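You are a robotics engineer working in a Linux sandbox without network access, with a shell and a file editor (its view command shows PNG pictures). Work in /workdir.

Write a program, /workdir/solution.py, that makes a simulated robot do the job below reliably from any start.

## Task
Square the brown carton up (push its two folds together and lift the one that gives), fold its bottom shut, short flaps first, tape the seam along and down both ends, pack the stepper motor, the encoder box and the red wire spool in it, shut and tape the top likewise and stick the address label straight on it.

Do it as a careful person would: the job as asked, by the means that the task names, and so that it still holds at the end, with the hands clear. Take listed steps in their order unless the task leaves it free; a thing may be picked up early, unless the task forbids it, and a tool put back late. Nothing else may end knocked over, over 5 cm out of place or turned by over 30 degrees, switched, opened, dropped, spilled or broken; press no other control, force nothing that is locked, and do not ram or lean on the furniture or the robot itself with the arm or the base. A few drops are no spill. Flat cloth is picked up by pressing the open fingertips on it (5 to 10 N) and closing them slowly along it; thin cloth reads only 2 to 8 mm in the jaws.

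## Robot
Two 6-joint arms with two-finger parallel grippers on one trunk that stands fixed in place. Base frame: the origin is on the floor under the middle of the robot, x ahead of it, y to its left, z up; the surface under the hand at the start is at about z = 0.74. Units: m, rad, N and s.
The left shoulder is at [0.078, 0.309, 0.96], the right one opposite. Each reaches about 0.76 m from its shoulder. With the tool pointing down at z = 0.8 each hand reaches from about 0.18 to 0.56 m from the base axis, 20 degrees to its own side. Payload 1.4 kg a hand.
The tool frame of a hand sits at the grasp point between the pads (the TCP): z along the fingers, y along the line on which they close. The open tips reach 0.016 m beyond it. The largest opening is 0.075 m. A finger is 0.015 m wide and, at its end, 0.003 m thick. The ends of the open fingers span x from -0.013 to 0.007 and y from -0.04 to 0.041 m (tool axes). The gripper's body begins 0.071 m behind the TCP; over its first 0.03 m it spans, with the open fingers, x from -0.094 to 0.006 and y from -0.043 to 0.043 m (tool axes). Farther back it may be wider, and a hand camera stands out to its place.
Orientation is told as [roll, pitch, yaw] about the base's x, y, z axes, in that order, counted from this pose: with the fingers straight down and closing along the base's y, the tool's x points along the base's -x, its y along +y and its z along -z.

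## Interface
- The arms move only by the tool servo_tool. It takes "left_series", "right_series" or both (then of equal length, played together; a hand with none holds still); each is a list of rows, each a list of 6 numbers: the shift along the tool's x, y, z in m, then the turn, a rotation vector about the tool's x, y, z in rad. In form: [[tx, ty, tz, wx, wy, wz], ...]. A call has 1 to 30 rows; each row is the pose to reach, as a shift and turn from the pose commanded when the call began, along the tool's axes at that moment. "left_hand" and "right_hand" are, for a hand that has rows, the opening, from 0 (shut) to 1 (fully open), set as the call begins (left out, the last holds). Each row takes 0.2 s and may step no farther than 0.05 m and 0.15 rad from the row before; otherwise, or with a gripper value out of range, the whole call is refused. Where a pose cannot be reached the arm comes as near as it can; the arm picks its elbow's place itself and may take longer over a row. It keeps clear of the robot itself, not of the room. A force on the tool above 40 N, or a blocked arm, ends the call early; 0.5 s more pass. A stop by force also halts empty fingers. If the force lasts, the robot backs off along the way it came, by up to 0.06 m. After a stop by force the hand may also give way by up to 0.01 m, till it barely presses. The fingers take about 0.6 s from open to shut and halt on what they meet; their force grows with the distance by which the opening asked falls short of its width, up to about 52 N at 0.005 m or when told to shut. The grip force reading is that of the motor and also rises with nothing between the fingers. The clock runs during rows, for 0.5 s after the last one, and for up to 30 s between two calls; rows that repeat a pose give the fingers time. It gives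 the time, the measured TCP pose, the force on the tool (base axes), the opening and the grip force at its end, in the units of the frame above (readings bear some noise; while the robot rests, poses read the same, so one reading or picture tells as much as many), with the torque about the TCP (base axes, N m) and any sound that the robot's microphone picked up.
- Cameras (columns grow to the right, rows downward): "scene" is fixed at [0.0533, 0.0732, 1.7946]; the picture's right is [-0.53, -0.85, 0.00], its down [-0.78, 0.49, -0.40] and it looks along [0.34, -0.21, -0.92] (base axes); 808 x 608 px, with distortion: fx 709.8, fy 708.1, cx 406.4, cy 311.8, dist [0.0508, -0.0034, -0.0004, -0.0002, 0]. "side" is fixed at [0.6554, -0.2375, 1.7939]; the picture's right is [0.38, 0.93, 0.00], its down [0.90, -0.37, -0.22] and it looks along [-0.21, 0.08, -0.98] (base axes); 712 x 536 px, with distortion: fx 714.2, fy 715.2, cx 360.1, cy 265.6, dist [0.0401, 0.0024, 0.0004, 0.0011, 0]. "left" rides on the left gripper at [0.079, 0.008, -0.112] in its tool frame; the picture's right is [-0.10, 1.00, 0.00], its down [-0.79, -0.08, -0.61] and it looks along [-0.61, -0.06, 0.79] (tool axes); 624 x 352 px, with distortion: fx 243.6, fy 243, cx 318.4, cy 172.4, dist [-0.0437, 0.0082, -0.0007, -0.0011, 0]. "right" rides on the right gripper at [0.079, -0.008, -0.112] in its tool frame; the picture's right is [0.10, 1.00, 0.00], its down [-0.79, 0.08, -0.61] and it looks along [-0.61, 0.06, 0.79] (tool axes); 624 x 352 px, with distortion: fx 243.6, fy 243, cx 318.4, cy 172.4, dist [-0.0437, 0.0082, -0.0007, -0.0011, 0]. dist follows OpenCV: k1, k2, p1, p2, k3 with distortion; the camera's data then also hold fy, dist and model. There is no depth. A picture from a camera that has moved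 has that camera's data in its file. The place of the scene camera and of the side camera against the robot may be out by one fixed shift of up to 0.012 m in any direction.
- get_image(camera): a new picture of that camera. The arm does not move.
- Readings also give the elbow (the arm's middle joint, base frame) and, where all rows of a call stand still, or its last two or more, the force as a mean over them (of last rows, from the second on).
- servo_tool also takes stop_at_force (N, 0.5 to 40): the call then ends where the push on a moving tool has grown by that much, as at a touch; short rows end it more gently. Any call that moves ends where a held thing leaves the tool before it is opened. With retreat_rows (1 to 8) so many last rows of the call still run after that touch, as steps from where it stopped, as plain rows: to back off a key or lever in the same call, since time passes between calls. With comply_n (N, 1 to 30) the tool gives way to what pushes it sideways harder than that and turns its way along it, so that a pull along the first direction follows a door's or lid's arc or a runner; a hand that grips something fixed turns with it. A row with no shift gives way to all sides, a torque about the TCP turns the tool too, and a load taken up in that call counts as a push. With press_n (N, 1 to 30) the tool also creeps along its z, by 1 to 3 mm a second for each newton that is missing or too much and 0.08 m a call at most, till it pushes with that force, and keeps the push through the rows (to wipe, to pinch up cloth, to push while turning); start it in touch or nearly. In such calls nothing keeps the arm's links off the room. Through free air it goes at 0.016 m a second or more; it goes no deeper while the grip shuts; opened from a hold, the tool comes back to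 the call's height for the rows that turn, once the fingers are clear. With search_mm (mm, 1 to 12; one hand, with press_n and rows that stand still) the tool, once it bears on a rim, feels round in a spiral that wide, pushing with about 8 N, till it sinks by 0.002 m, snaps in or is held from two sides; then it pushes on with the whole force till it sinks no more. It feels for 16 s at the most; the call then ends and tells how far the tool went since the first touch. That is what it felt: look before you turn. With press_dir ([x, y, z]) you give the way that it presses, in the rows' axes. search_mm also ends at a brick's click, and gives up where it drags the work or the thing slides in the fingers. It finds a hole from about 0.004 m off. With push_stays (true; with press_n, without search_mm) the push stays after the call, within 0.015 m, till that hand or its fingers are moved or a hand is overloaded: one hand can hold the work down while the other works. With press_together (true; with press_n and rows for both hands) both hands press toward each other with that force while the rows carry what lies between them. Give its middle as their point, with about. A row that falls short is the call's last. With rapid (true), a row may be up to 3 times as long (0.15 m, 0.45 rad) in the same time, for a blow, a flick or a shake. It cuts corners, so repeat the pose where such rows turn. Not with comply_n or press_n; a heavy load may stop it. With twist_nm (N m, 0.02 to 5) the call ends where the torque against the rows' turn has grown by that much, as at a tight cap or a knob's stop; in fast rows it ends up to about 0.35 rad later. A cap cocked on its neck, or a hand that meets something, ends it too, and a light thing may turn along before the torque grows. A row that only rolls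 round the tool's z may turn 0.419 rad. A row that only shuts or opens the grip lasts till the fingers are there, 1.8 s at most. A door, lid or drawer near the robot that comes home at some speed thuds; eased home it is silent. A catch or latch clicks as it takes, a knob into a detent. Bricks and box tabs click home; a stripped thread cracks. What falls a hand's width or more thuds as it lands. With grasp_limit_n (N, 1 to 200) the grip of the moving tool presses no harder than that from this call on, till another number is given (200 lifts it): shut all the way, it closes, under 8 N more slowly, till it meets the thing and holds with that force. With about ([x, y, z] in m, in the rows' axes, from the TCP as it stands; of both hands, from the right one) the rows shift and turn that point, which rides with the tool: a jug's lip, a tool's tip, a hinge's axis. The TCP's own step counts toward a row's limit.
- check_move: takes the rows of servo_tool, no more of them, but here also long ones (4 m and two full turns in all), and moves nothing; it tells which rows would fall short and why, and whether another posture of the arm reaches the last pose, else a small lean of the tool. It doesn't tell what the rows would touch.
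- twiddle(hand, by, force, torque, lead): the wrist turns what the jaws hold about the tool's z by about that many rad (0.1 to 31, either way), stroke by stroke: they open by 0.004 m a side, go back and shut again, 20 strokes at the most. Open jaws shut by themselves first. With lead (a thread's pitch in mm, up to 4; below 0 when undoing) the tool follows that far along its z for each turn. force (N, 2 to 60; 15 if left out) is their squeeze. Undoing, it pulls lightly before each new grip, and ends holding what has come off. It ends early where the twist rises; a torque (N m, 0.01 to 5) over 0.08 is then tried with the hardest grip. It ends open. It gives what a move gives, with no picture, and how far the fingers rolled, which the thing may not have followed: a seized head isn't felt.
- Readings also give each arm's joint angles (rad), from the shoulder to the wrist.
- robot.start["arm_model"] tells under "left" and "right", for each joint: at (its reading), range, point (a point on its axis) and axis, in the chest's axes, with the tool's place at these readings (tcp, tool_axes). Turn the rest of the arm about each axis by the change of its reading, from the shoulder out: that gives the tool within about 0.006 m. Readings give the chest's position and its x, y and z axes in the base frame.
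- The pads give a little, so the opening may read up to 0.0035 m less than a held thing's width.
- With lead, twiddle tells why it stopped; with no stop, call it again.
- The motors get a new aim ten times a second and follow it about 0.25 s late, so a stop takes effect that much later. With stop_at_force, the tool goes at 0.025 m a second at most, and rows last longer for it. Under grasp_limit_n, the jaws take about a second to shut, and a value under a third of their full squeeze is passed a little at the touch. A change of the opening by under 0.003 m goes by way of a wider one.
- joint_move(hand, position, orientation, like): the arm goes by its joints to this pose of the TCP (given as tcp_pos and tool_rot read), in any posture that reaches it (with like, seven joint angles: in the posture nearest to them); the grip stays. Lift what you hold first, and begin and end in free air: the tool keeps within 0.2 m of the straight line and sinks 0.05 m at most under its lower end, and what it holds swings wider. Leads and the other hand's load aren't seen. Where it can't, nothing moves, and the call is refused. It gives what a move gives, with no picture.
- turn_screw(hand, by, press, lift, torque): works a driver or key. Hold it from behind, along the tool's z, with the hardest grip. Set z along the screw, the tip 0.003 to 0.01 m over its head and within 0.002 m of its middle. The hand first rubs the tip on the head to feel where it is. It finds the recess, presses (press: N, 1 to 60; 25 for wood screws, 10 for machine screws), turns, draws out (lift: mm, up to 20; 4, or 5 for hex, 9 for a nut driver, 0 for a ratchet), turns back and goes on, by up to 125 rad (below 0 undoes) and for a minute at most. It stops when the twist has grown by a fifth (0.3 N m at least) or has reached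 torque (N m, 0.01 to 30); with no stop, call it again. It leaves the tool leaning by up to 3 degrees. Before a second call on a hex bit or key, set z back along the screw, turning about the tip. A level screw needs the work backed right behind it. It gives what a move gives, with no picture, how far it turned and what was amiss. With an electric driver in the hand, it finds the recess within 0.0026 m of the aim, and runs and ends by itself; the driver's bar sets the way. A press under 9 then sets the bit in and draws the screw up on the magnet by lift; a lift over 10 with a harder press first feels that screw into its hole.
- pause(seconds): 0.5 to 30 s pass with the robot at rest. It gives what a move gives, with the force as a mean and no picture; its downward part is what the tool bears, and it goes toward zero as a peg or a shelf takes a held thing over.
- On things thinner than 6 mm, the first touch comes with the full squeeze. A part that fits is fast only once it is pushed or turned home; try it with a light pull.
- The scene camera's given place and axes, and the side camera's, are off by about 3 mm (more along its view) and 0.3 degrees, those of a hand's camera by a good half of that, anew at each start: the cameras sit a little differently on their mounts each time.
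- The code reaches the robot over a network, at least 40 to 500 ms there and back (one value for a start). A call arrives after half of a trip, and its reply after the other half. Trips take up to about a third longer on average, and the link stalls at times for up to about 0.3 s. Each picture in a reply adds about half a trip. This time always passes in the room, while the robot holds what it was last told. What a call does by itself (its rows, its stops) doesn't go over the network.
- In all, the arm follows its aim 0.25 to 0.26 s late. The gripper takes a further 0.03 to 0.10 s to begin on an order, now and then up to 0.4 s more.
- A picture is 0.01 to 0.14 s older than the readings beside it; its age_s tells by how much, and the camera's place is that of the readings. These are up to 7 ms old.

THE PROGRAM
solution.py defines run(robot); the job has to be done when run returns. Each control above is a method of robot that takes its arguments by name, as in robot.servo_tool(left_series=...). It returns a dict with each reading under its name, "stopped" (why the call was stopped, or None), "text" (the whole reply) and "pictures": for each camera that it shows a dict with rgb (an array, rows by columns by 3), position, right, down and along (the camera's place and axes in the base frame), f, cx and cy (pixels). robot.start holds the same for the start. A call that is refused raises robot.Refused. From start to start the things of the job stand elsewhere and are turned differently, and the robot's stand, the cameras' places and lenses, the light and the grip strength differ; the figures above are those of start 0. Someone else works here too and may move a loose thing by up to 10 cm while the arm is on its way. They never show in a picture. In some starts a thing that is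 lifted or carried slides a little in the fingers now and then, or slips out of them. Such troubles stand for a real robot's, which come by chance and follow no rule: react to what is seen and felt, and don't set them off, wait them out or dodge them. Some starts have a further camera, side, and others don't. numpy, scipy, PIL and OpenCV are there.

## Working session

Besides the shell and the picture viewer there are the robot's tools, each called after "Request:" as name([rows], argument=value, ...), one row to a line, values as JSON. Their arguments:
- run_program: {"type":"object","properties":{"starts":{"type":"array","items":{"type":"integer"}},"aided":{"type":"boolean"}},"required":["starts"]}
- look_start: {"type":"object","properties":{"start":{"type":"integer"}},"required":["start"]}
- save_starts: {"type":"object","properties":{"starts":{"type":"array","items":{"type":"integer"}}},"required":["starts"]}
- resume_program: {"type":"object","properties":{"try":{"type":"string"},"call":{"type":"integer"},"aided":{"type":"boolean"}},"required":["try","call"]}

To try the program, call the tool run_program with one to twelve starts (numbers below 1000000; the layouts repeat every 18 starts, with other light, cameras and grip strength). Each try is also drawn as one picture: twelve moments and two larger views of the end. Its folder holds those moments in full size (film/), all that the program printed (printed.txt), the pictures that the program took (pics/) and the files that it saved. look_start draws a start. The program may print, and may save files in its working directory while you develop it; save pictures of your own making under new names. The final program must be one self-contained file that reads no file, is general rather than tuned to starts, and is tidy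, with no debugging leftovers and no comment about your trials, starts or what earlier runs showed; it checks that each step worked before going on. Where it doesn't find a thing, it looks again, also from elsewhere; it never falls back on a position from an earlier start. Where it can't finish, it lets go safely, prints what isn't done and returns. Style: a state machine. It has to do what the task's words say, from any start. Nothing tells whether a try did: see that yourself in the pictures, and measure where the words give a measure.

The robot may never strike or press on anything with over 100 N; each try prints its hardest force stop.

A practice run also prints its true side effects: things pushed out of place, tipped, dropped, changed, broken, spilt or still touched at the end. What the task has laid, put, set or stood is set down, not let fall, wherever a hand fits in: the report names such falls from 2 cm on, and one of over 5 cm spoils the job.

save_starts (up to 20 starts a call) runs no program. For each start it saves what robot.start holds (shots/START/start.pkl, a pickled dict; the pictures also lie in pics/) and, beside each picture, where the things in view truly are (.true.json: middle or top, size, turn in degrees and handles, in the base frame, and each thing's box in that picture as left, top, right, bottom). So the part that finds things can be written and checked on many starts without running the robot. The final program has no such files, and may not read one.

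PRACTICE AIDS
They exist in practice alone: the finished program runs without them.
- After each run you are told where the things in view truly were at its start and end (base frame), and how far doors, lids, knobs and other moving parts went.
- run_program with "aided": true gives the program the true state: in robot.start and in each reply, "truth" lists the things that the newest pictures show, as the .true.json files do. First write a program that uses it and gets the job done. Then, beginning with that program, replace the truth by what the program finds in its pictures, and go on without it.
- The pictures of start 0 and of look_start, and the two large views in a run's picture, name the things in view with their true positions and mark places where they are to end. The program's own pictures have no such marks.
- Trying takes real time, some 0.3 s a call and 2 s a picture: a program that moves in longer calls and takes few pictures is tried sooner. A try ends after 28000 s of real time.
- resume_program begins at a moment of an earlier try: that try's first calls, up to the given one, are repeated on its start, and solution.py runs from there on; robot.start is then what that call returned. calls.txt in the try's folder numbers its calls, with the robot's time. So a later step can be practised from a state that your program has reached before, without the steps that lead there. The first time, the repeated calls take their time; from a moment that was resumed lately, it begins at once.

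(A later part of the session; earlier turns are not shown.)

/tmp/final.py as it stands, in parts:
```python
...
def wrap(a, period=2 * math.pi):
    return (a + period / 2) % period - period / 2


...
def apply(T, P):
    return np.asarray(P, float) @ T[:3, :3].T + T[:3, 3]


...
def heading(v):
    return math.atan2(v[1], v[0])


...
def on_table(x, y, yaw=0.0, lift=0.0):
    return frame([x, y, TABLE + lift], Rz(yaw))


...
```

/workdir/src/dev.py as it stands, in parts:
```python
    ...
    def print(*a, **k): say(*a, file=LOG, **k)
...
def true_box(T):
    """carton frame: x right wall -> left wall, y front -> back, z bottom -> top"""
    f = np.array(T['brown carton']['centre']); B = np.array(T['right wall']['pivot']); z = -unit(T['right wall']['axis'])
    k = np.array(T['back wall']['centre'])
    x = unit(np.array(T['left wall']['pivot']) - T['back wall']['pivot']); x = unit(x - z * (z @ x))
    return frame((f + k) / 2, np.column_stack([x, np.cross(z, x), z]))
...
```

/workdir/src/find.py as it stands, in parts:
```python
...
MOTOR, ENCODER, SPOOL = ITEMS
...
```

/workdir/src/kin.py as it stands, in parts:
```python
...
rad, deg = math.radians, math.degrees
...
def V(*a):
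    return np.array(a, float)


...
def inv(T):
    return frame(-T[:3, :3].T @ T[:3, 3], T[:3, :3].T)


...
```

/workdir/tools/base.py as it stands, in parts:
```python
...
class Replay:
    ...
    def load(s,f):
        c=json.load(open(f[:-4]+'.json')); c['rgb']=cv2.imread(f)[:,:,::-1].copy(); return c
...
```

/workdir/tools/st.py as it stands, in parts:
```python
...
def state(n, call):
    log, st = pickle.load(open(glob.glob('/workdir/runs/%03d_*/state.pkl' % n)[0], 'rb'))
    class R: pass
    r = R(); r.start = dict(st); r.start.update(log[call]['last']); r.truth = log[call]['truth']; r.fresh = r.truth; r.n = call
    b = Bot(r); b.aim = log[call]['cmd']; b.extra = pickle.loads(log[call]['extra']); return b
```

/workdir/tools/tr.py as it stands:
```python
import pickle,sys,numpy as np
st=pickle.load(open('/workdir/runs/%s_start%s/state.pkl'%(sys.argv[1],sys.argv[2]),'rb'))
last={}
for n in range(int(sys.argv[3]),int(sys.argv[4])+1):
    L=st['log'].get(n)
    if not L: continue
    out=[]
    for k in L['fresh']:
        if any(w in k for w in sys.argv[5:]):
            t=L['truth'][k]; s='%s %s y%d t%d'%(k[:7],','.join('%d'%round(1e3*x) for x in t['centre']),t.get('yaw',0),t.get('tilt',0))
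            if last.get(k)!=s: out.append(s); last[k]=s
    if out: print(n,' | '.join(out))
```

View /workdir/v/a.png

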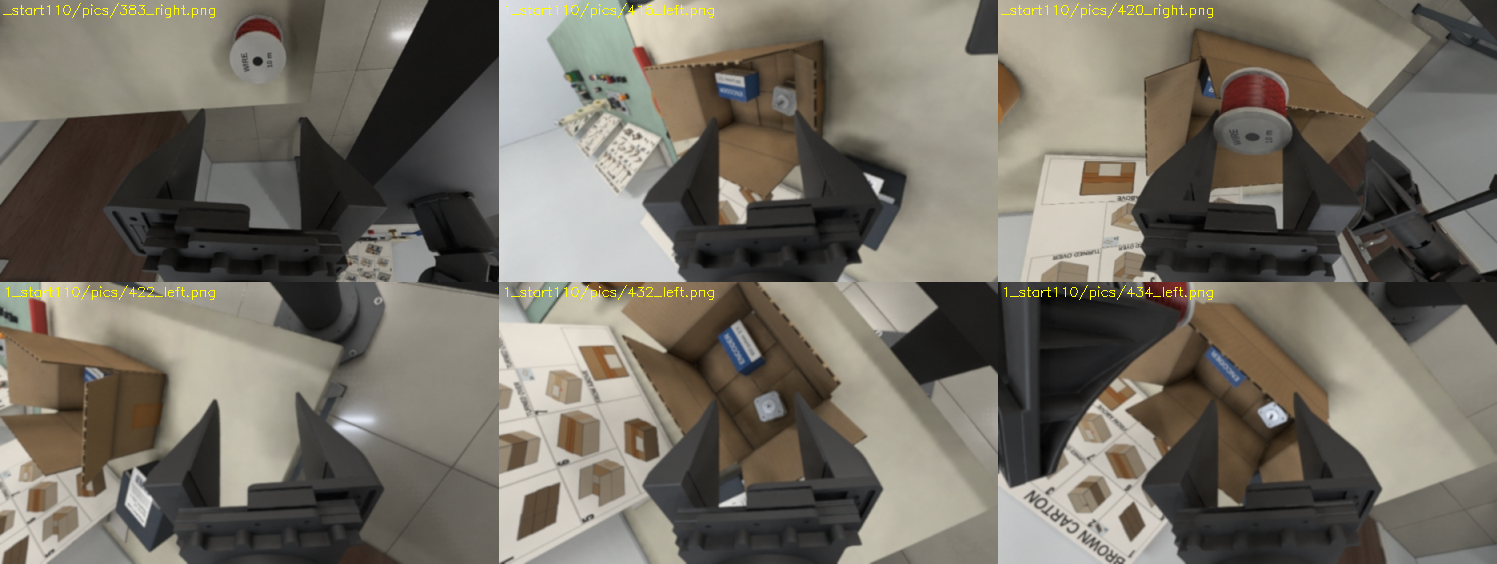

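```bash
cd /workdir; n=$(grep -n "== #.*pack" runs/051_start120/log.txt | sed -n 1p | cut -d: -f1); sed -n "$n,+34p" runs/051_start120/log.txt | cut -c1-170; python3 tools/tr.py 051 120 325 440 stepper | head -30; cat src/see.py
```

```text
== #334 t=714 pack
#338 items {'enc': np.float64(0.52), 'ste': np.float64(0.67)} |l 577,-74,861 lag -2,-1,-3 F 10,-5,0 |r 353,-310,972 lag -2,-1,-2 F 2,0,0 |C505,-147,787 y-88 t90 bb:90 fb:
#338 fit stepper motor share 0.67 err 1,-6,12 
#339 take right stepper motor (57 48 0) (81 48 0) 0.612 |r 353,-310,972 lag -2,-1,-2 F 1,1,0 |C505,-147,787 y-88 t90 bb:90 fb:90 lb:89 lt:-37 rb:89 rt:-41 rw:87 
#345 gripped 0.051 1,0,0 |r 634,-112,760 lag -3,0,-2 F -2,0,1 |C505,-147,787 y-88 t90 bb:90 fb:90 lb:89 lt:-37 rb:89 rw:87 
#347 STOPPED in row 10 (right hand): the held thing left the tool; 
#347 NOTE heard: thud
pack: a move ended early: stopped in row 10 (right hand): the held thing left the tool; the commanded pose is now the measured one
#347 RECOVER |r 556,-152,965 lag 0,0,-1 F -5,0,-2 |C474,-157,787 y-93 t90 fb:90 lb:89 lt:-37 rb:89 rt:-41 rw:87 
== #352 t=758 pack
#356 fit carton share 0.81 err 4,-5,0 [  2 -41   3 -42   1]C474,-157,787 y-93 t90 bb:90 lb:89 lt:-37 rb:89 rt:-41 rw:87 
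#356 carry (-81 56 -101) 0.65 (81 65 83) 0.85 |l 348,10,960 lag 0,-4,0 F -2,0,1 |r 349,-272,948 lag 1,0,0 F -4,0,-1 |=
#360 squeezed |l 401,-48,795 lag -3,-11,5 F 0,6,1 |r 389,-273,789 lag -1,10,7 F -2,-6,0 |C475,-157,787 y-93 t90 bb:90 fb:90 lb:89 lt:-37 rb:89 rt:-41 rw:87 
#361 carried 3,1,-3 |l 426,-43,795 lag 0,-11,5 F -2,4,0 |r 426,-270,789 lag 1,13,6 F -4,-2,1 |C506,-148,787 y-90 t90 bb:90 fb:90 lb:89 lt:-37 rb:89 rt:-41 rw:87 
#362 released |l 432,-6,784 lag 1,0,2 F 2,-1,-3 |r 433,-301,787 lag 1,0,-1 F -5,6,4 |C509,-148,787 y-91 t90 bb:90 fb:90 lb:89 lt:-37 rb:89 rt:-41 rw:87 
== #362 t=782 pack
#366 fit carton share 0.82 err 4,-5,0 [  3 -43   2 -43   1]C509,-148,787 y-91 t90 bb:90 lb:89 lt:-37 rb:89 rt:-41 rw:87 
#370 items {} |l 463,-151,893 lag 1,0,-1 F -3,2,0 |r 373,-285,943 lag 1,0,0 F 2,-1,0 |C509,-148,787 y-91 t90 bb:90 fb:90 lb:89 lt:-37 rt:-41 rw:87 
#372 items {'red': np.float64(0.72)} |l 459,-82,926 lag -1,-1,4 F 10,-6,0 |r 373,-285,943 lag 1,0,0 F 2,0,1 |=
#374 items {'enc': np.float64(0.81), 'red': np.float64(0.64)} |l 435,-165,899 lag 2,-1,-3 F -8,10,-2 |r 373,-285,943 lag 1,0,0 F 1,0,0 |C509,-148,787 y-91 t90 bb:90 fb:90
#376 items {'enc': np.float64(0.43), 'red': np.float64(0.79), 'ste': np.float64(0.55)} |l 569,-54,911 lag 0,2,-7 F 1,0,2 |r 373,-285,943 lag 1,0,0 F 2,0,1 |C509,-148,787 
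#376 fit stepper motor share 0.55 err 13,-4,2 
#376 stage () 0.647 0.696 |l 569,-54,910 lag 0,2,-7 F 1,0,2 |r 373,-285,943 lag 1,0,0 F 2,0,1 |=
#376 stage () 0.647 0.696 |l 569,-54,910 lag 0,2,-7 F 1,0,2 |r 373,-285,943 lag 1,0,0 F 2,0,1 |=
#377 take right stepper motor (-3 4 0) (90 4 0) -0.207 |r 373,-285,943 lag 1,0,0 F 0,-1,0 |C509,-148,787 y-91 t90 bb:90 fb:90 lb:89 lt:-37 rb:89 rt:-41 rw:87 
#383 gripped 0.000 0,0,27 |r 554,-220,781 lag -1,2,-26 F -3,-1,7 |C509,-148,787 y-91 t90 bb:90 fb:90 lb:89 rb:89 rt:-41 rw:87 
pack: the stepper motor was not gripped
#385 RECOVER |r 556,-220,839 lag -1,0,2 F 7,1,-1 |=
== #388 t=858 pack
#392 fit carton share 0.81 err 4,-3,0 [  2 -40   4 -43   3]C509,-148,787 y-91 t90 bb:90 lb:89 lt:-37 rb:89 rt:-41 rw:87 
#396 items {} |l 436,-185,871 lag 1,3,-7 F 0,-1,1 |r 353,-269,949 lag 0,1,-2 F -1,0,0 |C509,-148,787 y-91 t90 bb:90 fb:90 lt:-37 rb:89 rt:-41 rw:87 
#398 items {} |l 458,-144,937 lag -1,3,-7 F 1,0,1 |r 353,-268,949 lag 0,0,-2 F -1,-1,-1 |C509,-148,787 y-91 t90 bb:90 fb:90 lb:89 lt:-37 rt:-41 rw:87 
#400 items {} |l 408,-192,927 lag 2,2,-2 F 3,-3,0 |r 353,-268,949 lag 0,0,-1 F 0,0,0 |C509,-148,787 y-91 t90 bb:90 fb:90 lt:-37 rb:89 rt:-41 rw:87 
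#402 items {'enc': np.float64(0.41), 'ste': np.float64(0.6)} |l 558,-58,913 lag 0,-2,-1 F 2,-1,2 |r 353,-268,949 lag 0,0,-1 F -1,0,0 |C509,-148,787 y-91 t90 fb:90 lb:89 l
#402 fit stepper motor share 0.60 err 10,-10,12 
325 stepper 625,-117,770 y-54 t0
344 stepper 625,-116,770 y-54 t0
345 stepper 622,-115,770 y-53 t0
346 stepper 609,-119,812 y-54 t2
347 stepper 500,-208,764 y-94 t140
348 stepper 524,-218,761 y-91 t90
361 stepper 537,-217,761 y-95 t90
362 stepper 540,-216,761 y-96 t90
383 stepper 541,-216,761 y-96 t90
384 stepper 542,-215,761 y-94 t90
409 stepper 541,-218,761 y-88 t90
410 stepper 541,-220,761 y-88 t90
433 stepper 542,-220,761 y-88 t90


# Logarithms of red over green and of green over blue: of cardboard, and of the room on the whole.
CARD_COLOUR, ROOM_COLOUR = (0.21, 0.29), (0.035, 0.065)


@lru_cache(None)
def edges(*half):
    return V(*[np.roll([t, a, b], k) for k in range(3) for t in np.linspace(-1, 1, 2 + int(half[k] / 0.02)) for a in (-1, 1) for b in (-1, 1)]) * half


def solid(T, *half):
    """Points along the edges of a box."""
    return apply(T, edges(*half))


def solids(boxes):
    return [solid(inv(where), *half) for where, half in boxes]


def drum(T, radius, half):
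    """Points on the rims of a cylinder that stands along z."""
    a = np.linspace(0, 2 * math.pi, 25)[1:]
    return apply(T, [(radius * math.cos(t), radius * math.sin(t), z) for t in a for z in (-half, half)])


def own_hand(opening):
    """Fingers and body of the hand in its tool frame."""
    blade = [(.008, .017, .004), (-.009, .017, .004), (-.046, -.027, .014), (-.096, -.047, .024), (-.096, -.06, .024), (.008, -.06, .024)]
    fingers = [np.array([(x, s * (opening / 2 + y), z) for x, z, thick in blade for y in (-.001, thick)]) for s in (-1, 1)]
    return fingers + [solid(frame([-.044, 0, -.069]), .052, .058, .014)]


def sample(image, uv):
    uv = np.asarray(uv, np.float32)
    return cv2.remap(image, uv[..., 0], uv[..., 1], cv2.INTER_LINEAR, borderMode=cv2.BORDER_REPLICATE)


class View:
    """A picture without its distortion, and what the robot itself hides in it."""

    def __init__(self, camera, picture, angles=None):
        self.camera, self.angles = camera, angles
        self.K = np.array([[picture['f'], 0, picture['cx']], [0, picture.get('fy', picture['f']), picture['cy']], [0, 0, 1]])
        dist = np.array(picture.get('dist', np.zeros(5)), float)
        self.rgb = cv2.undistort(picture['rgb'], self.K, dist)
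        self.hidden = (cv2.undistort(np.full(self.rgb.shape[:2], 255, np.uint8), self.K, dist) < 250).astype(np.float32)
        self.hidden[[0, -1]] = self.hidden[:, [0, -1]] = 1
        self.pose = self.told = frame(picture['position'], np.array([picture['right'], picture['down'], picture['along']]).T)
        log = np.log(cv2.GaussianBlur(self.rgb.astype(np.float32), (0, 0), 0.6) + 4)
        self.colour = np.dstack([log[..., 0] - log[..., 1], log[..., 1] - log[..., 2], log.mean(2)])
        self.balance(np.zeros(2))

    def balance(self, cast):
        """Redness, warmth and shade (against the table's), without the camera's colour cast."""
        self.red = self.colour[..., 0] - cast[0]
        self.warm = self.red + self.colour[..., 1] - cast[1]
        table = (abs(self.warm - 0.13) < 0.05) & (self.hidden == 0)
        self.shade = (np.percentile(self.colour[..., 2][table], 70) if table.sum() > 2000 else 5.1) - self.colour[..., 2]

    def project(self, points):
        p = apply(inv(self.pose), points)
        return (p / np.maximum(p[..., 2:], 0.005)) @ self.K[:2].T, p[..., 2]

    def pull(self, points, normals):
        """By how many pixels along its normal each point's image moves for a metre of the point's own motion."""
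        p = apply(inv(self.pose), points)
        g = normals * self.K.diagonal()[:2] / p[:, 2:]
        return np.c_[g, -(g * p[:, :2]).sum(1) / p[:, 2]] @ self.pose[:3, :3].T

    def hull(self, points):
        """The points of a convex part that make its outline, by number, and their pixels."""
        uv, depth = self.project(points)
        ahead = np.flatnonzero(depth > 0.015)
        if len(ahead) < 3:
            return ahead[:0], uv[:0]
        order = ahead[cv2.convexHull(uv[ahead].astype(np.float32), returnPoints=False)[:, 0]]
        return order, uv[order]

    def mask(self, parts):
        mask = np.zeros(self.hidden.shape, np.uint8)
        for uv in (self.hull(part)[1] for part in parts):
            if len(uv):
                cv2.fillConvexPoly(mask, np.round(16 * uv).astype(np.int32), 1, shift=4)
        return mask

    def hide(self, parts, margin=3):
        self.hidden = np.maximum(self.hidden, cv2.dilate(self.mask(parts), np.ones((2 * margin + 1,) * 2)))

    def hide_balls(self, centres, radii):
        for (u, v), depth, radius in zip(*self.project(centres), radii):
            if depth > 2 * radius and abs(u) + abs(v) < 3000:
                cv2.circle(self.hidden, (int(u), int(v)), int(self.K[0, 0] * (radius + 0.018) / depth), 1, -1)

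    def outline(self, parts, spacing=5):
        """Places on the outline of the parts: as blends (i, j, t) of their points, with pixels and outward normals."""
        mask, found, first = self.mask(parts).astype(np.float32), [], 0
        for part in parts:
            order, uv = self.hull(part)
            if len(uv) >= 3:
                side = np.roll(uv, -1, 0) - uv
                length = np.maximum(np.linalg.norm(side, axis=1), 1e-6)
                ends = np.cumsum(length)
                along = np.arange(spacing / 2, ends[-1], spacing)
                k = np.searchsorted(ends, along)
                t = 1 - (ends[k] - along) / length[k]
                i, j = order[k], np.roll(order, -1)[k]
                depth = self.project(part)[1]
                blend = t * depth[i] / (t * depth[i] + (1 - t) * depth[j])
                found.append(np.c_[first + i, first + j, blend, uv[k] + t[:, None] * side[k], side[k, ::-1] * [1, -1] / length[k, None]])
            first += len(part)
        found = np.concatenate(found + [np.zeros((0, 7))])
        if len(found):
            beyond = (found[:, 3:5] + 2.5 * found[:, 5:])[None]
            found = found[(sample(mask, beyond)[0] < 0.3) & (sample(self.hidden, found[None, :, 3:5])[0] == 0)]
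        return found

    def borders(self, places, likeness, reach):
        """How far outwards from each place the thing really ends, and how plainly (0 to 1)."""
        width = max(3, reach // 4)
        steps = np.arange(-reach - width, reach + width + 1)
        uv = places[:, None, 3:5] + steps[:, None] * places[:, None, 5:]
        like, hidden = sample(likeness, uv), sample(self.hidden, uv)
        slope = np.arange(-width, width + 1)
        kernel = (-np.sign(slope) * (width + 1 - abs(slope))).astype(np.float32)[None]
        step = cv2.filter2D(like, -1, kernel / kernel.clip(0).sum())[:, width:-width]
        step *= cv2.blur(hidden, (2 * width + 1, 1))[:, width:-width] < 0.01
        offsets = steps[width:-width]
        best = (step * (1 - 0.4 * (offsets / reach) ** 2)).argmax(1).clip(1, 2 * reach - 1)
        before, peak, after = (step[np.arange(len(step)), best + k] for k in (-1, 0, 1))
        fine = np.clip(0.5 * (after - before) / np.maximum(2 * peak - before - after, 1e-3), -1, 1)
        return offsets[best] + fine, np.clip(2.5 * (peak - 0.2), 0, 1)


class Eyes:
    """The cameras, and what has been learnt of their errors: for each the flaws of its arm, then its own shift and turn."""
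    CAMERAS = ('left', 'right', 'scene', 'side')
    ON_HAND = np.r_[np.radians([.8, 1.1, 1.1, 1.5, 1.8, 2, .6, .9, 1]), .005, .003, .005, rad(.6), [.002] * 3, [.0035] * 3]
    FIXED = np.r_[[1e-4] * FLAWS, [.008] * 3, [.005] * 3]
    SLACK = np.radians([.13, .22, .1, .2, .32, .25])
    EACH, ALL = FLAWS + 6, 4 * (FLAWS + 6)

    def __init__(self, bot):
        self.bot = bot
        self.fixed = [c for c in ('scene', 'side') if c in bot.robot.start['pictures']]
        self.errors = np.zeros(self.ALL)
        self.doubt = np.diag(np.r_[self.ON_HAND, self.ON_HAND, self.FIXED, self.FIXED] ** 2)
        self.cast = {camera: np.zeros(2) for camera in self.CAMERAS}
        self.mount = {side: inv(bot.reading(side)) @ View(side, bot.robot.start['pictures'][side]).told for side in SIDES}

    def slot(self, camera):
        return self.EACH * self.CAMERAS.index(camera) + np.arange(self.EACH)

    def shoot(self, camera):
        bot = self.bot
        picture = bot.robot.get_image(camera=camera)['pictures'][camera]
        view = View(camera, picture, bot.read_angles(camera) if camera in SIDES else None)
        if camera in SIDES:
            view.hide([apply(bot.reading(camera), part) for part in own_hand(bot.opening(camera))])
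        else:
            view.hide(solids(TRUNK[:1]))
        view.balance(self.cast[camera])
        view.pose = self.place(view, np.r_[self.errors[self.slot(camera)], np.zeros(6)])
        for side in SIDES:
            if side != camera:
                arm, q = bot.arm[side], bot.angles(side)
                shoulder, elbow = arm.joints(q)[:2]
                view.hide_balls(*Limb(arm, bot.opening(side)).body(q))
                view.hide_balls(np.linspace(shoulder - .08 * EZ, elbow, 9), [.045] * 9)
        return view

    def place(self, view, errors):
        """Where the camera truly was, given its errors and then the play of the joints in that posture; also for a stack of such."""
        pose, shift, turn, slack = view.told, *np.split(errors[..., FLAWS:], [3, 6], -1)
        if view.angles is not None:
            arm = self.bot.arm[view.camera]
            pose = arm.pose(view.angles + errors[..., :FLAWS] @ arm.slips(view.angles).T + slack) @ inv(arm.pose(view.angles)) @ pose
        return pose @ frame(shift, Rotation.from_rotvec(turn).as_matrix())

    def fit(self, views, models, reaches=(24, 16, 10, 6, 4)):
        """The numbers of each model, near its guess, with which its outline lies on that in the views; and the cameras' errors."""
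        ends = np.cumsum([0] + [len(model.guess) for model in models])
        n, m = ends[-1], ends[-1] + self.ALL
        prior = np.concatenate([model.guess for model in models] + [self.errors, np.zeros(6 * len(views))])
        weight = np.diag(np.concatenate([model.spread for model in models] + [np.ones(self.ALL), np.tile(self.SLACK, len(views))]) ** -2.0)
        weight[n:m, n:m] = np.linalg.inv(self.doubt)
        columns = [np.r_[n + self.slot(v.camera), m + 6 * k + np.arange(6)] for k, v in enumerate(views)]
        likes = [[model.likeness(view).astype(np.float32) for view in views] for model in models]
        x = prior.copy()
        for reach in reaches:
            rows, nudges = [(np.zeros((0, len(x))), *np.zeros((3, 0)))], []
            for view, own in zip(views, columns):
                view.pose, *nudged = self.place(view, x[own] + 1e-5 * np.eye(len(own) + 1, len(own), -1))
                nudges.append((view.pose @ np.linalg.inv(nudged) - np.eye(4))[:, :3] / 1e-5)
            for k, model in enumerate(models):
                numbers = x[ends[k]:ends[k + 1]]
                parts = model.shape(numbers)
                points = np.concatenate(parts)
                motion = np.stack([np.concatenate(model.shape(numbers + d)) - points for d in 1e-4 * np.eye(len(numbers))], -1) / 1e-4
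                for view, own, like, nudged in zip(views, columns, likes[k], nudges):
                    places = view.outline(parts)
                    if len(places):
                        i, j, t = places[:, 0].astype(int), places[:, 1].astype(int), places[:, 2:3]
                        p = (1 - t) * points[i] + t * points[j]
                        pull = view.pull(p, places[:, 5:])
                        J = np.zeros((len(p), len(x)))
                        J[:, ends[k]:ends[k + 1]] = np.einsum('pi,pin->pn', pull, (1 - t[..., None]) * motion[i] + t[..., None] * motion[j])
                        J[:, own] = (pull[:, :, None] * np.c_[p, np.ones(len(p))][:, None]).reshape(-1, 12) @ nudged.reshape(-1, 12).T
                        rows.append((J, *view.borders(places, like, reach), np.full(len(p), k)))
            J, offset, plain, whose = (np.concatenate(column) for column in zip(*rows))
            change = np.zeros(len(x))
            for scale in np.geomspace(reach, max(0.7, reach / 6), 6):
                w = plain / (1 + ((J @ change - offset) / scale) ** 2) ** 2 / (2 + 0.2 * scale) ** 2
                information = (J.T * w) @ J + weight
                change = np.linalg.solve(information, (J.T * w) @ offset - weight @ (x - prior))
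            x += change
        for view, own in zip(views, columns):
            view.pose = self.place(view, x[own])
        good = (np.abs(J @ change - offset) < 2) & (plain > 0.2)
        doubt = np.linalg.inv(information)
        return Fit(x[:n], min(good[whose == k].sum() / max(np.sum(whose == k), 20) for k in range(len(models))), np.sqrt(doubt.diagonal()[:n]),
                   x[n:m], doubt[n:m, n:m], {v.camera: x[own][-6:] for v, own in zip(views, columns)})

    def learn(self, fit):
        """Keeps the errors; an arm that has just looked also keeps half of the play that its last view showed."""
        self.errors, self.doubt = fit.errors, fit.doubt
        for side in SIDES:
            self.bot.flaws[side] = self.errors[self.slot(side)][:FLAWS]
            self.bot.flaws[side][:6] += 0.5 * fit.slack.get(side, 0)

    def balance(self, views, card=None):
        """Each camera's colour cast: roughly from all that it shows, and more closely from points that lie on cardboard."""
        for camera in {view.camera for view in views}:
            own = [view for view in views if view.camera == camera]
            self.cast[camera] = rough = np.median(np.concatenate([v.colour[v.hidden == 0] for v in own]), 0)[:2] - ROOM_COLOUR
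            if card is not None:
                seen = np.concatenate([sample(v.colour, uv)[0][sample(v.hidden, uv)[0] == 0] for v in own for uv in [v.project(card)[0][None]]])
                if len(seen) > 10:
                    self.cast[camera] = np.clip(np.median(seen, 0)[:2] - CARD_COLOUR, rough - 0.06, rough + 0.06)
            for view in own:
                view.balance(self.cast[camera])

    def vantage(self, side, target, Rs, distance):
        """Poses of the hand from which its camera sees the target in the free band above the fingers."""
        camera = self.mount[side]
        ahead = camera[:3, 3] + distance * camera[:3, :3] @ unit(V(0, np.interp(distance, (0.22, 0.3), (-0.37, -0.2)), 1))
        return frame(target - Rs @ ahead, Rs)


Model = namedtuple('Model', 'shape likeness guess spread')
Fit = namedtuple('Fit', 'numbers share spread errors doubt slack')
```

```bash
cd /workdir; cat > tools/slips.py <<'E'
import pickle,sys,glob,re,numpy as np
for run in sys.argv[1:]:
  for d in sorted(glob.glob('/workdir/runs/%s_start*'%run)):
    st=pickle.load(open(d+'/state.pkl','rb')); lines=open(d+'/log.txt').read().split('\n'); state=''; grip=''; takes=0
    for i,l in enumerate(lines):
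        if l.startswith('=='): state=l.split()[-1]
        if ' take ' in l: take=l.split('|')[0]
        if 'gripped ' in l and l.startswith('#'): grip=l.split('|')[0]; takes+=1
        if 'held thing left' in l and 'STOPPED' in l and state in('pack','make_room','take_gun','tape','return_gun','tidy') and any('RECOVER' in x for x in lines[i:i+4]):
            n=int(l[1:].split()[0]); name='red tape gun' if state in('take_gun','tape','return_gun','tidy') else [k for k in('stepper motor','encoder box','red wire spool') if k in take][0]
            tr=[st['log'][k]['truth'][name] for k in (n-1,n,n+8) if k in st['log']]
            print(d[-12:],state,name[:8],grip,l[:24],' -> '.join('%s t%d'%(','.join('%d'%(1e3*x) for x in t['centre']),t.get('tilt',0)) for t in tr), 'tcp z %.3f'%st['log'][n]['now'][('left' if 'left hand' in l else 'right')+'_tcp_pos'][2])
    print('   ',d[-12:],'takes',takes, ' '.join(l.split()[2] for l in lines if l.startswith('#') and 'gripped ' in l))
E
python3 tools/slips.py 049 050 051
```

```text
s/049_start0 pack stepper  #270 gripped 0.042 -1,1,1  #272 STOPPED in row 7 (r 255,171,812 t2 -> 278,202,770 t0 -> 278,202,770 t0 tcp z 0.975
    s/049_start0 takes 5 0.051 0.048 0.022 0.042 0.048
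    s/049_start1 takes 10 0.051 0.048 0.022 0.000 0.000 0.051 0.048 0.045 0.044 0.022
    s/049_start2 takes 2 0.051 0.048
    s/049_start4 takes 4 0.000 0.051 0.048 0.022
    s/049_start6 takes 0 
    /050_start11 takes 11 0.051 0.042 0.021 0.021 0.022 0.022 0.042 0.048 0.049 0.051 0.022
    /050_start12 takes 8 0.051 0.048 0.022 0.042 0.042 0.048 0.051 0.022
    /050_start13 takes 10 0.051 0.042 0.022 0.021 0.042 0.050 0.048 0.052 0.051 0.022
    /050_start14 takes 7 0.042 0.051 0.022 0.042 0.048 0.051 0.022
    /050_start15 takes 6 0.048 0.022 0.053 0.048 0.051 0.022
/050_start16 tape red tape #206 gripped 0.022 1,-5,0  #208 STOPPED in row 1 (r 480,-553,769 t0 -> 480,-553,769 t0 -> 480,-553,769 t0 tcp z 0.833
/050_start16 pack encoder  #333 gripped 0.048 0,0,0  #335 STOPPED in row 1 (r 449,141,762 t0 -> 449,141,762 t0 -> 449,141,762 t0 tcp z 0.851
    /050_start16 takes 9 0.048 0.042 0.022 0.022 0.042 0.048 0.048 0.051 0.022
    /050_start17 takes 9 0.051 0.042 0.048 0.022 0.042 0.042 0.048 0.051 0.022
s/050_start7 pack encoder  #381 gripped 0.048 2,-1,0  #382 STOPPED in row 5 (l 431,124,762 t0 -> 434,124,762 t0 -> 434,124,762 t0 tcp z 0.842
    s/050_start7 takes 10 0.042 0.048 0.022 0.022 0.043 0.048 0.048 0.051 0.051 0.022
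    s/050_start8 takes 9 0.042 0.022 0.022 0.042 0.048 0.051 0.051 0.022 0.022
    s/050_start9 takes 8 0.048 0.051 0.022 0.042 0.049 0.051 0.051 0.022
051_start108 make_room red wire #32 gripped 0.051 -1,0,0  #33 STOPPED in row 5 (le 429,18,759 t0 -> 435,17,759 t0 -> 435,17,759 t0 tcp z 0.838
051_start108 pack encoder  #323 gripped 0.049 2,-1,1  #325 STOPPED in row 11 ( 431,130,823 t5 -> 483,-6,762 t0 -> 483,-6,762 t0 tcp z 1.067
051_start108 pack encoder  #365 gripped 0.048 1,1,0  #367 STOPPED in row 11 ( 304,34,822 t4 -> 339,26,762 t0 -> 339,26,762 t0 tcp z 1.031
    051_start108 takes 12 0.051 0.051 0.048 0.022 0.042 0.049 0.048 0.048 0.048 0.048 0.051 0.022
    051_start109 takes 9 0.051 0.048 0.021 0.042 0.048 0.000 0.051 0.051 0.022
    051_start110 takes 6 0.051 0.048 0.022 0.042 0.048 0.051
    051_start111 takes 6 0.051 0.022 0.042 0.052 0.051 0.022
    051_start112 takes 9 0.051 0.048 0.022 0.042 0.048 0.051 0.051 0.022 0.022
    051_start113 takes 8 0.051 0.021 0.042 0.042 0.048 0.051 0.022 0.022
    051_start114 takes 8 0.022 0.042 0.000 0.051 0.048 0.051 0.051 0.022
051_start115 make_room stepper  #32 gripped 0.042 0,1,-1  #33 STOPPED in row 5 (le 363,9,770 t0 -> 363,3,770 t0 -> 363,3,770 t0 tcp z 0.840
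    051_start115 takes 9 0.042 0.042 0.048 0.022 0.042 0.048 0.051 0.051 0.022
    051_start118 takes 7 0.042 0.022 0.042 0.048 0.051 0.051 0.022
051_start120 pack stepper  #345 gripped 0.051 1,0,0  #347 STOPPED in row 10 ( 609,-119,812 t2 -> 500,-208,764 t140 -> 524,-218,761 t90 tcp z 0.969
051_start120 pack stepper  #435 gripped 0.000 18,3,31  #461 STOPPED in row 1 (r 542,-220,761 t90 -> 542,-220,761 t90 -> 542,-226,761 t90 tcp z 0.800
    051_start120 takes 10 0.051 0.048 0.022 0.051 0.000 0.000 0.000 0.000 0.000 0.000
    051_start123 takes 7 0.048 0.022 0.044 0.042 0.049 0.051 0.021
    051_start125 takes 9 0.051 0.042 0.048 0.022 0.042 0.042 0.048 0.051 0.022
```

```bash
cd /workdir; cat tools/base.py | head -60; cat > tools/pk.py <<'E'
exec(open('/workdir/tools/base.py').read())
import sys,glob,pickle
for run in sys.argv[1:]:
  for d in sorted(glob.glob('/workdir/runs/%s_start*'%run)):
    st=pickle.load(open(d+'/state.pkl','rb')); done=set(); out=''
    for n,tag,blob in st['saves']:
        packed=pickle.loads(blob)[0].get('packed',{})
        for name,P in packed.items():
            if name not in done:
                done.add(name); T=st['log'][n]['truth']
                B=true_box(T); x=B[:3,0]*np.sign(B[1,0]); C=on_table(B[0,3],B[1,3],heading(x)); p=apply(inv(C),V(*T[name]['centre']))
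                out+=' %s plan %4d,%3d err %3d,%3d,%3d |'%(name[:3],P[0,3]*1e3,P[1,3]*1e3,(p[0]-P[0,3])*1e3,(p[1]-P[1,3])*1e3,0 if name==SPOOL else deg(wrap(rad(T[name]['yaw'])-heading(x)-heading(P[:3,0]),math.pi/2)))
    print(d[-12:],out)
E
python3 tools/pk.py 050 051
```

```text
import os,sys,glob,pickle,json,time
for f in ('kin','bot','plan','see','find','carton','job'): exec(open('/workdir/src/%s.py'%f).read())
np.set_printoptions(precision=3,suppress=True,linewidth=220)
class Fake:
    Refused=KeyError
    def __init__(s,start): s.start=start
def shot(s): return pickle.load(open(f'/workdir/shots/{s}/start.pkl','rb'))
def describe(T):
    z = T[:3, 2]; y = heading(z); t = math.acos(-z[2]); r = rotvec(tilted(y, t).T @ T[:3, :3])[2]
    return '(%d %d %d)' % (deg(y), deg(t), deg(r))
def draw(view,parts,col=(0,255,0),im=None,gain=None):
    if im is None:
        im=view.rgb[:,:,::-1].astype(np.float32); im=np.clip(im*(gain or 130/im.mean()),0,255); im[view.hidden>0]=im[view.hidden>0]*.7+[60,0,0]; im=im.astype(np.uint8).copy()
    if len(parts):
        for p in view.outline(parts,3): cv2.circle(im,(int(round(p[3])),int(round(p[4]))),0,col,-1)
    return im
def sheet(ims,cols,scale=1,name='/workdir/v/a.png'):
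    h=max(i.shape[0] for i in ims); w=max(i.shape[1] for i in ims)
    ims=[cv2.copyMakeBorder(i,0,h-i.shape[0],0,w-i.shape[1],0) for i in ims]; ims+=[ims[0]*0]*(-len(ims)%cols)
    cv2.imwrite(name,cv2.resize(np.vstack([np.hstack(ims[i:i+cols]) for i in range(0,len(ims),cols)]),None,fx=scale,fy=scale,interpolation=cv2.INTER_AREA if scale<1 else cv2.INTER_CUBIC))
def label(im,t): return cv2.putText(im,str(t),(3,16),0,.6,(0,255,255),2)
exec(open('/workdir/src/dev.py').read())
class Replay:
    """Rebuilds the views of a try: r=Replay(30,9); r.views(tag)"""
    Refused=KeyError
    def __init__(s,n,start=None):
        s.dir=glob.glob('/workdir/runs/%03d_start%s'%(n,'*' if start is None else start))[0]; s.d=pickle.load(open(s.dir+'/state.pkl','rb'))
        s.no=int(s.dir.split('start')[-1]); s.files=sorted(f for f in glob.glob(s.dir+'/pics/*.png') if '/000_' not in f)
        s.start=dict(s.d['start']); s.start['pictures']=s.d.get('pictures') or {f.split('_')[-1][:-4]:s.load(f) for f in glob.glob(s.dir+'/pics/000_*.png')}
        s.bot=Bot(s); s.eyes=Eyes(s.bot); s.truth=s.d['log'][max(s.d['log'])]['truth']
    def load(s,f):
        c=json.load(open(f[:-4]+'.json')); c['rgb']=cv2.imread(f)[:,:,::-1].copy(); return c
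    def get_image(s,camera): return dict(pictures={camera:s.load(s.file)})
    def view(s,k):
        n,cam,tag=s.d['pics'][k]; s.file=s.files[k]; assert cam in s.file.split('/')[-1]
        s.bot.now=s.d['log'][n]['now']; v=s.eyes.shoot(cam); v.n=n; v.tag=tag; v.truth=s.d['log'][n]['truth']; return v
    def views(s,*tags): return [s.view(k) for k,p in enumerate(s.d['pics']) if not tags or p[2] in tags]
def restore(r,n):
    """a Dev job in the state of the last mark before call n of replay r"""
    j=Dev(r); s=[s for s in r.d['saves'] if s[0]<=n][-1]
    d,(j.bot.flaws,hold),j.bot.sent,j.bot.now,j.eyes.errors,j.eyes.doubt,j.eyes.cast=pickle.loads(s[2])
    j.__dict__.update({k:unplain(v) for k,v in d.items()}); j.bot.holding={k:Held(*v) for k,v in hold.items()}; r.bot,r.eyes=j.bot,j.eyes; r.n=n; r.fresh={}
    return j
def slope_of(view,p):
    ray=V(*p[:2],TABLE+.02)-view.pose[:3,3]; return deg(math.acos(-ray[2]/norm(ray)))
/050_start11  ste plan   79,  0 err  -5,  0, -4 | enc plan  -63, 12 err  -4, -6,  0 | red plan   24,  0 err   0,  0,  0 |
/050_start12  ste plan   79,  0 err   0, -1,  1 | enc plan  -63, 11 err  -5, -4,  0 | red plan   15,  0 err  -5,  1,  0 |
/050_start13  ste plan   79, 11 err  -2, -4,  1 | enc plan  -63, 11 err  -5, -4,  0 | red plan   23,  0 err  -6,  2,  0 |
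/050_start14  ste plan   80,  0 err  -2, -1,  0 | enc plan  -63, 12 err  -5, -6,  0 | red plan   15,  0 err  -5, -1,  0 |
/050_start15  ste plan   80,  0 err   1, -6, 27 | enc plan  -63, 11 err  -1, -4,  0 | red plan   15,  0 err  -4, -2,  0 |
/050_start16  ste plan   80, 12 err  -3, -3, -1 | enc plan  -63, 12 err   2, -4,  0 | red plan   16,  0 err  -2,  0,  0 |
/050_start17  ste plan   80,  0 err -12, 12,  0 | enc plan  -63, 11 err  -4,  0,  1 | red plan   16,  0 err   0,  8,  0 |
s/050_start7  ste plan   79,  0 err  -2, -3, -1 | enc plan  -63, 12 err   0, -4,  0 | red plan   15,  0 err  -5, -1,  0 |
s/050_start8  ste plan   79,  0 err  -4,  2,  0 | enc plan  -63,  0 err  -2, -2,  0 | red plan   23,  0 err  -5,  4,  0 |
s/050_start9  ste plan   79,  0 err -11, -1, -1 | enc plan  -63, 11 err  -1, -2,  0 | red plan   15,  0 err  -5, -1,  0 |
051_start108  ste plan   79,  0 err  -4, -5,  0 | enc plan  -63, 12 err   0,  1,  0 | red plan   16,  0 err   0,  3,  0 |
051_start109  ste plan   79,  0 err  -5,  0,  1 | enc plan  -63, 12 err  -3, -3,  0 | red plan   15,  0 err   0,  0,  0 |
051_start110  ste plan   79,  0 err -17,  0, -5 | enc plan  -63, 12 err   5,  2,  0 |
051_start111  ste plan   79,  0 err  -6,  3,  0 | enc plan  -63, 11 err   1, -6,  1 | red plan   16,  0 err  -5, -1,  0 |
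051_start112  ste plan   79,  0 err  -5,  0, -1 | enc plan  -63, 11 err  -5, -2,  0 | red plan   16,  0 err  -6,  1,  0 |
051_start113  ste plan   79,  0 err -10, -3,  0 | enc plan  -63, 12 err   4, -1, -1 | red plan   15,  0 err  -1, -3,  0 |
051_start114  ste plan   79,  0 err  -8, -3,  0 | enc plan  -63, 11 err   0,  0,  0 | red plan   16,  0 err  -2, -2,  0 |
051_start115  ste plan   79,  0 err   0,  0,  0 | enc plan  -63, 12 err  -3, -7,  0 | red plan   16,  0 err  -9,  1,  0 |
051_start118  ste plan   79,  0 err  -3,  0,  0 | enc plan  -63, 12 err  -1, -5,  0 | red plan   15,  0 err  -6,  1,  0 |
051_start120 
051_start123  ste plan   80,  0 err  -5, -2,  0 | enc plan  -63, 12 err   0, -3, -2 | red plan   16,  0 err  -6,  0,  0 |
051_start125  ste plan   79, 12 err   0,  1,  0 | enc plan  -63, 11 err  -3, -2,  0 | red plan   16,  0 err  -7,  2,  0 |
```

```bash
cd /workdir; sed -n 1,110p src/kin.py | grep -v "^$"; sed -n 1,111p src/find.py | grep -v "^$" | head -60; sed -n 132,235p src/find.py
```

```text
import copy
import math
import re
from contextlib import suppress
from collections import Counter, namedtuple
from functools import lru_cache
import numpy as np
import cv2
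from scipy.spatial.distance import cdist
from scipy.spatial.transform import Rotation
rad, deg = math.radians, math.degrees
EX, EY, EZ = np.eye(3)
R_DOWN = np.diag([-1.0, 1.0, -1.0])
SIDES = ('left', 'right')
OTHER = {'left': 'right', 'right': 'left'}
OUT = {'left': 1, 'right': -1}
TABLE = 0.74
OPEN = 0.075
def V(*a):
    return np.array(a, float)
def norm(v):
    return float(np.linalg.norm(v))
def unit(v):
    return np.asarray(v, float) / norm(v)
def wrap(a, period=2 * math.pi):
    return (a + period / 2) % period - period / 2
def rot(w):
    return cv2.Rodrigues(np.asarray(w, float))[0]
def rotvec(R):
    return Rotation.from_matrix(R).as_rotvec()
def about(axis, a):
    """The turn about a coordinate axis, for one angle or a stack of them."""
    i, j = (axis + 1) % 3, (axis + 2) % 3
    R = np.zeros(np.shape(a) + (3, 3))
    R[..., axis, axis], R[..., i, i], R[..., j, j], R[..., j, i], R[..., i, j] = 1, np.cos(a), np.cos(a), np.sin(a), -np.sin(a)
    return R
def Rx(a):
    return about(0, a)
def Ry(a):
    return about(1, a)
def Rz(a):
    return about(2, a)
def frame(p=(0, 0, 0), R=np.eye(3)):
    T = np.zeros(np.broadcast_shapes(np.shape(p)[:-1], np.shape(R)[:-2]) + (4, 4))
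    T[..., :3, :3], T[..., :3, 3], T[..., 3, 3] = R, p, 1
    return T
def inv(T):
    return frame(-T[:3, :3].T @ T[:3, 3], T[:3, :3].T)
def apply(T, P):
    return np.asarray(P, float) @ T[:3, :3].T + T[:3, 3]
def shifted(T, *d):
    return frame(T[..., :3, 3] + np.ravel(d), T[..., :3, :3])
def heading(v):
    return math.atan2(v[1], v[0])
def level(a):
    return V(math.cos(a), math.sin(a), 0)
def axes_zy(z, y):
    z = unit(z)
    y = unit(y - z * (z @ y))
    return np.column_stack([np.cross(y, z), y, z])
def tilted(yaw, tilt, roll=0.0):
    """Tool axes that point `tilt` out of the vertical towards the heading `yaw`."""
    return Rz(yaw) @ Ry(-tilt) @ R_DOWN @ Rz(roll)
def tip_at(p, R):
    return frame(np.asarray(p) - 0.016 * R[..., 2], R)
def tip_of(T):
    return apply(T, [0, 0, 0.016])
def like_card(view):
    return np.clip(view.warm / 0.45, -0.5, 2.2) - 3 * np.clip(2 * view.red - view.warm - 0.15, 0, 0.3)
def like_brown(view):
    return np.clip(1.6 - abs(view.warm - 0.52) / 0.15, 0, 1) * (view.red < 0.42)
def like_table(view):
    return np.clip(view.warm / 0.13, 0, 1) * np.clip(1 - view.shade / 0.8, 0, 1) * (view.warm < 0.3) + like_brown(view)
def like_red(view):
    return np.clip((2 * view.red - view.warm - 0.15) / 0.3, 0, 1)
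def like_blue(view):
    return np.clip((-view.warm - 0.3) / 0.3, 0, 1)
def like_dark(view):
    return np.clip((view.shade - 0.3) / 0.4, 0, 1) * (view.warm < 0.05)
def like_thing(view):
    """Whatever is colder, redder or much darker than the table."""
    return np.clip(np.maximum(np.maximum((0.12 - view.warm) / 0.12, like_red(view)), (view.shade - 0.6) / 0.4 * (view.warm < 0.35)), 0, 1)
def like_paper(view):
    return np.clip(0.6 - 1.2 * view.shade, -0.3, 1) - np.clip(view.warm / 0.25, 0, 0.6)
def like_print(view):
    """Paper with brown pictures on it."""
    return np.clip((0.12 - view.warm) / 0.1, 0, 1) * (view.warm > -0.06) * (view.shade < 0.5) + like_brown(view)
CELL = 0.005
# Shares of an outline that must lie on edges in the pictures.
SURE, LIKELY = 0.6, 0.4
MAP = np.dstack(np.meshgrid(np.arange(0.1, 0.95, CELL), np.arange(-0.85, 0.42, CELL), indexing='ij'))
def cells_near(place, radius):
    return np.linalg.norm(MAP - place[:2], axis=-1) < radius
def overhead(views, likeness, height):
    """A map of the table from above: the mean likeness of what the views show at this height over it."""
    points = np.dstack([MAP, np.full(MAP.shape[:2], TABLE + height)])
    total, weight = 0, 0.03
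    for view in views:
        uv, depth = view.project(points)
        ray = view.pose[:3, 3] - points
        w = (depth > 0.05) * (sample(view.hidden, uv) == 0) * ray[..., 2] ** 2 / (ray ** 2).sum(-1)
        total, weight = total + w * sample(likeness(view).astype(np.float32), uv), weight + w
    return (total / weight).astype(np.float32)
def search(views, patches, yaws, allowed=True):
    """The x, y and yaw at which the patches (likeness, height, x, y, half length, half width, rim) stand out best, and how well."""
    maps = [overhead(views, *patch[:2]) for patch in patches]
    reach = int(max(math.hypot(abs(x) + a + rim, abs(y) + b + rim) for _, _, x, y, a, b, rim in patches) / CELL) + 1
    grid = CELL * np.dstack(np.mgrid[-reach:reach + 1, -reach:reach + 1])
    best = None
    for yaw in np.radians(yaws):
        score = 0
        for image, (_, _, x, y, a, b, rim) in zip(maps, patches):
            out = (abs(grid @ Rz(yaw)[:2, :2] - [x, y]) - [a, b]).max(-1)
            inner, ring = np.clip(0.5 - out / CELL, 0, 1), (out > 0) & (out < rim)
            score = score + cv2.filter2D(image, -1, inner / inner.sum() - ring / max(ring.sum(), 1), borderType=cv2.BORDER_CONSTANT)
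        score = np.where(allowed, score / len(patches), -1)
        cell = np.unravel_index(score.argmax(), score.shape)
        if best is None or score[cell] > best[1]:
            best = V(*MAP[cell], yaw), float(score[cell])
    return best
def table_edges(views, middle):
    """The x of the table's front edge and the y of its left edge, given a place on it."""
    top = overhead(views, like_table, 0)
    xs, ys = MAP[:, 0, 0], MAP[0, :, 1]
    def end(steps, strip):
        """The first of these steps at which the table has fallen off."""
        profile = np.minimum(np.percentile(strip, 75, axis=1), 0.8)
def boxes_of(name, place):
    return [box(on_table(*place) @ T, *half) for T, half in KINDS[name].parts]


def outline_of(name, place):
    """The convex parts whose outline the cameras are to find, and the likeness by which they do."""
    T = on_table(*place)
    if name == GUN:
        return [drum(T @ frame([.036, .009, .053]), .037, .002), solids(boxes_of(name, place))[1]]
    if name == SPOOL:
        return [drum(T @ frame([0, 0, .019]), .026, .019)]
    if name == MOTOR:
        return [np.concatenate([solid(T @ frame([0, 0, .02]), *half, .02) for half in ((.021, .017), (.017, .021))])]
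    return solids(boxes_of(name, place))[name == LABEL:]


LIKENESS = {FLAT: like_card, GUN: like_red, LABEL: like_paper, ENCODER: like_thing, SPOOL: like_thing, MOTOR: like_thing}


def model_of(name, place, spread=0.012):
    return Model(lambda p: outline_of(name, p), LIKENESS[name], place, [spread, spread, 0.3 if name in ITEMS else 0.08])


def clear_of(name, place, margin):
    """The cells of the map that lie this far from a thing."""
    return distances(np.dstack([MAP, np.full(MAP.shape[:2], TABLE + 0.02)]), [(T, half + EZ) for T, half in boxes_of(name, place)]) > margin


def refine(eyes, name, views, place, reaches=(10, 8, 6, 4, 3)):
    """The best fit of the thing's outline near a place, whose yaw may be unsure."""
    turns = {ENCODER: (0, 45, 90, 135), MOTOR: (0, 30, 60)}.get(name, (0,))
    return max((eyes.fit(views, [model_of(name, place + [0, 0, rad(turn)])], reaches) for turn in turns), key=lambda fit: fit.share)


def without(views, parts):
    """The views with these parts blanked out."""
    views = [copy.copy(view) for view in views]
    for view in views:
        view.hide(parts, 2)
    return views


def item_within(views, parts):
    """Which item the colours within this outline tell, if any."""
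    shares = [np.c_[like_blue(v)[inside], like_red(v)[inside], v.shade[inside] > 0.7] for v in views for inside in [v.mask(parts) > v.hidden]]
    blue, red, dark = np.concatenate(shares + [np.zeros((50, 3))]).mean(0)
    return ENCODER if blue > 0.13 else SPOOL if red > 0.025 else MOTOR if dark > 0.025 else None


def find_items(eyes, views, areas):
    """The fits of those items that the views show in their areas of the map."""
    fits, free = {}, True
    for name in sorted(areas, key=(ENCODER, SPOOL, MOTOR).index):
        area = areas[name] & free
        for _ in range(3):
            place, score = search(views, KINDS[name].patches, KINDS[name].yaws, area)
            if score < KINDS[name].least:
                break
            fit = refine(eyes, name, views, place, (16, 12, 8, 6, 4, 3))
            parts = outline_of(name, fit.numbers)
            if fit.share > LIKELY and item_within(views, parts) == name:
                fits[name], free, views = fit, free & clear_of(name, fit.numbers, 0.012), without(views, parts)
                break
            area = area & clear_of(name, place, 0)
    return fits


def stays_left(views, place):
    """The flat carton's place, turned so that its x points to the fold that stays down: the slits lie nearer to that one."""
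    def slits(x):
        points = apply(on_table(*place, .012), [(x + d, s * y, 0) for d in np.linspace(-.012, .012, 25) for y in (.07, .09, .11) for s in (-1, 1)])
        lines = [np.where(sample(v.hidden, uv) == 0, sample(v.shade, uv), np.nan) for v in views for uv in [v.project(points)[0].reshape(25, 6, 2)]]
        return np.nansum([np.ptp(line, axis=0) for line in lines])
    return place + [0, 0, math.pi * (slits(-.03) > slits(.03))]


def take_stock(eyes, views):
    """The places of all things that the views show, and the table's front and left edges; the cameras are calibrated on the way."""
    def find(name, allowed):
        place, score = search(views, KINDS[name].patches, KINDS[name].yaws, allowed)
        if score < KINDS[name].least:
            raise Trouble('the %s is not to be seen' % name)
        return place
    eyes.balance(views)
    fit = eyes.fit(views, [model_of(FLAT, find(FLAT, True), 0.02)], (30, 24, 16, 10, 6, 4))
    places = {FLAT: stays_left(views, fit.numbers)}
    eyes.balance(views, apply(on_table(*places[FLAT], .01), [(x, y, 0) for x in np.linspace(-.15, .15, 9) for y in np.linspace(-.1, .1, 7)]))
    front, left = table_edges(views, places[FLAT])
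    X, Y = MAP[..., 0] - places[FLAT][0], MAP[..., 1] - places[FLAT][1]
    free = (MAP[..., 0] > front + 0.01) & (MAP[..., 1] < left - 0.015) & clear_of(FLAT, places[FLAT], 0.012)
    for name in (GUN, LABEL, LEAFLET, ENCODER, SPOOL, MOTOR):
        places[name] = find(name, free & ((abs(X - 0.27) < 0.15) & (abs(Y) < 0.25) if name == LEAFLET else True))
        if name in ITEMS:
            places[name] = refine(eyes, name, views, places[name]).numbers
        free &= clear_of(name, places[name], 0.06 if name == GUN else -0.01 if name == LABEL else 0.012)
        if name == GUN:
            free &= (MAP[..., 1] > places[name][1]) & (MAP[..., 0] < front + 0.6)
        if name == LEAFLET:
            free &= (MAP - places[name][:2]) @ level(places[name][2])[:2] < 0.03
    names = [name for name in places if name != LEAFLET]
    fit = eyes.fit(views, [model_of(name, places[name]) for name in names], (14, 10, 8, 6, 4, 3))
    eyes.learn(fit._replace(slack={}))
    places.update(zip(names, fit.numbers.reshape(-1, 3)))
    return places, max(front + 0.008, 0.17), left - 0.005
```

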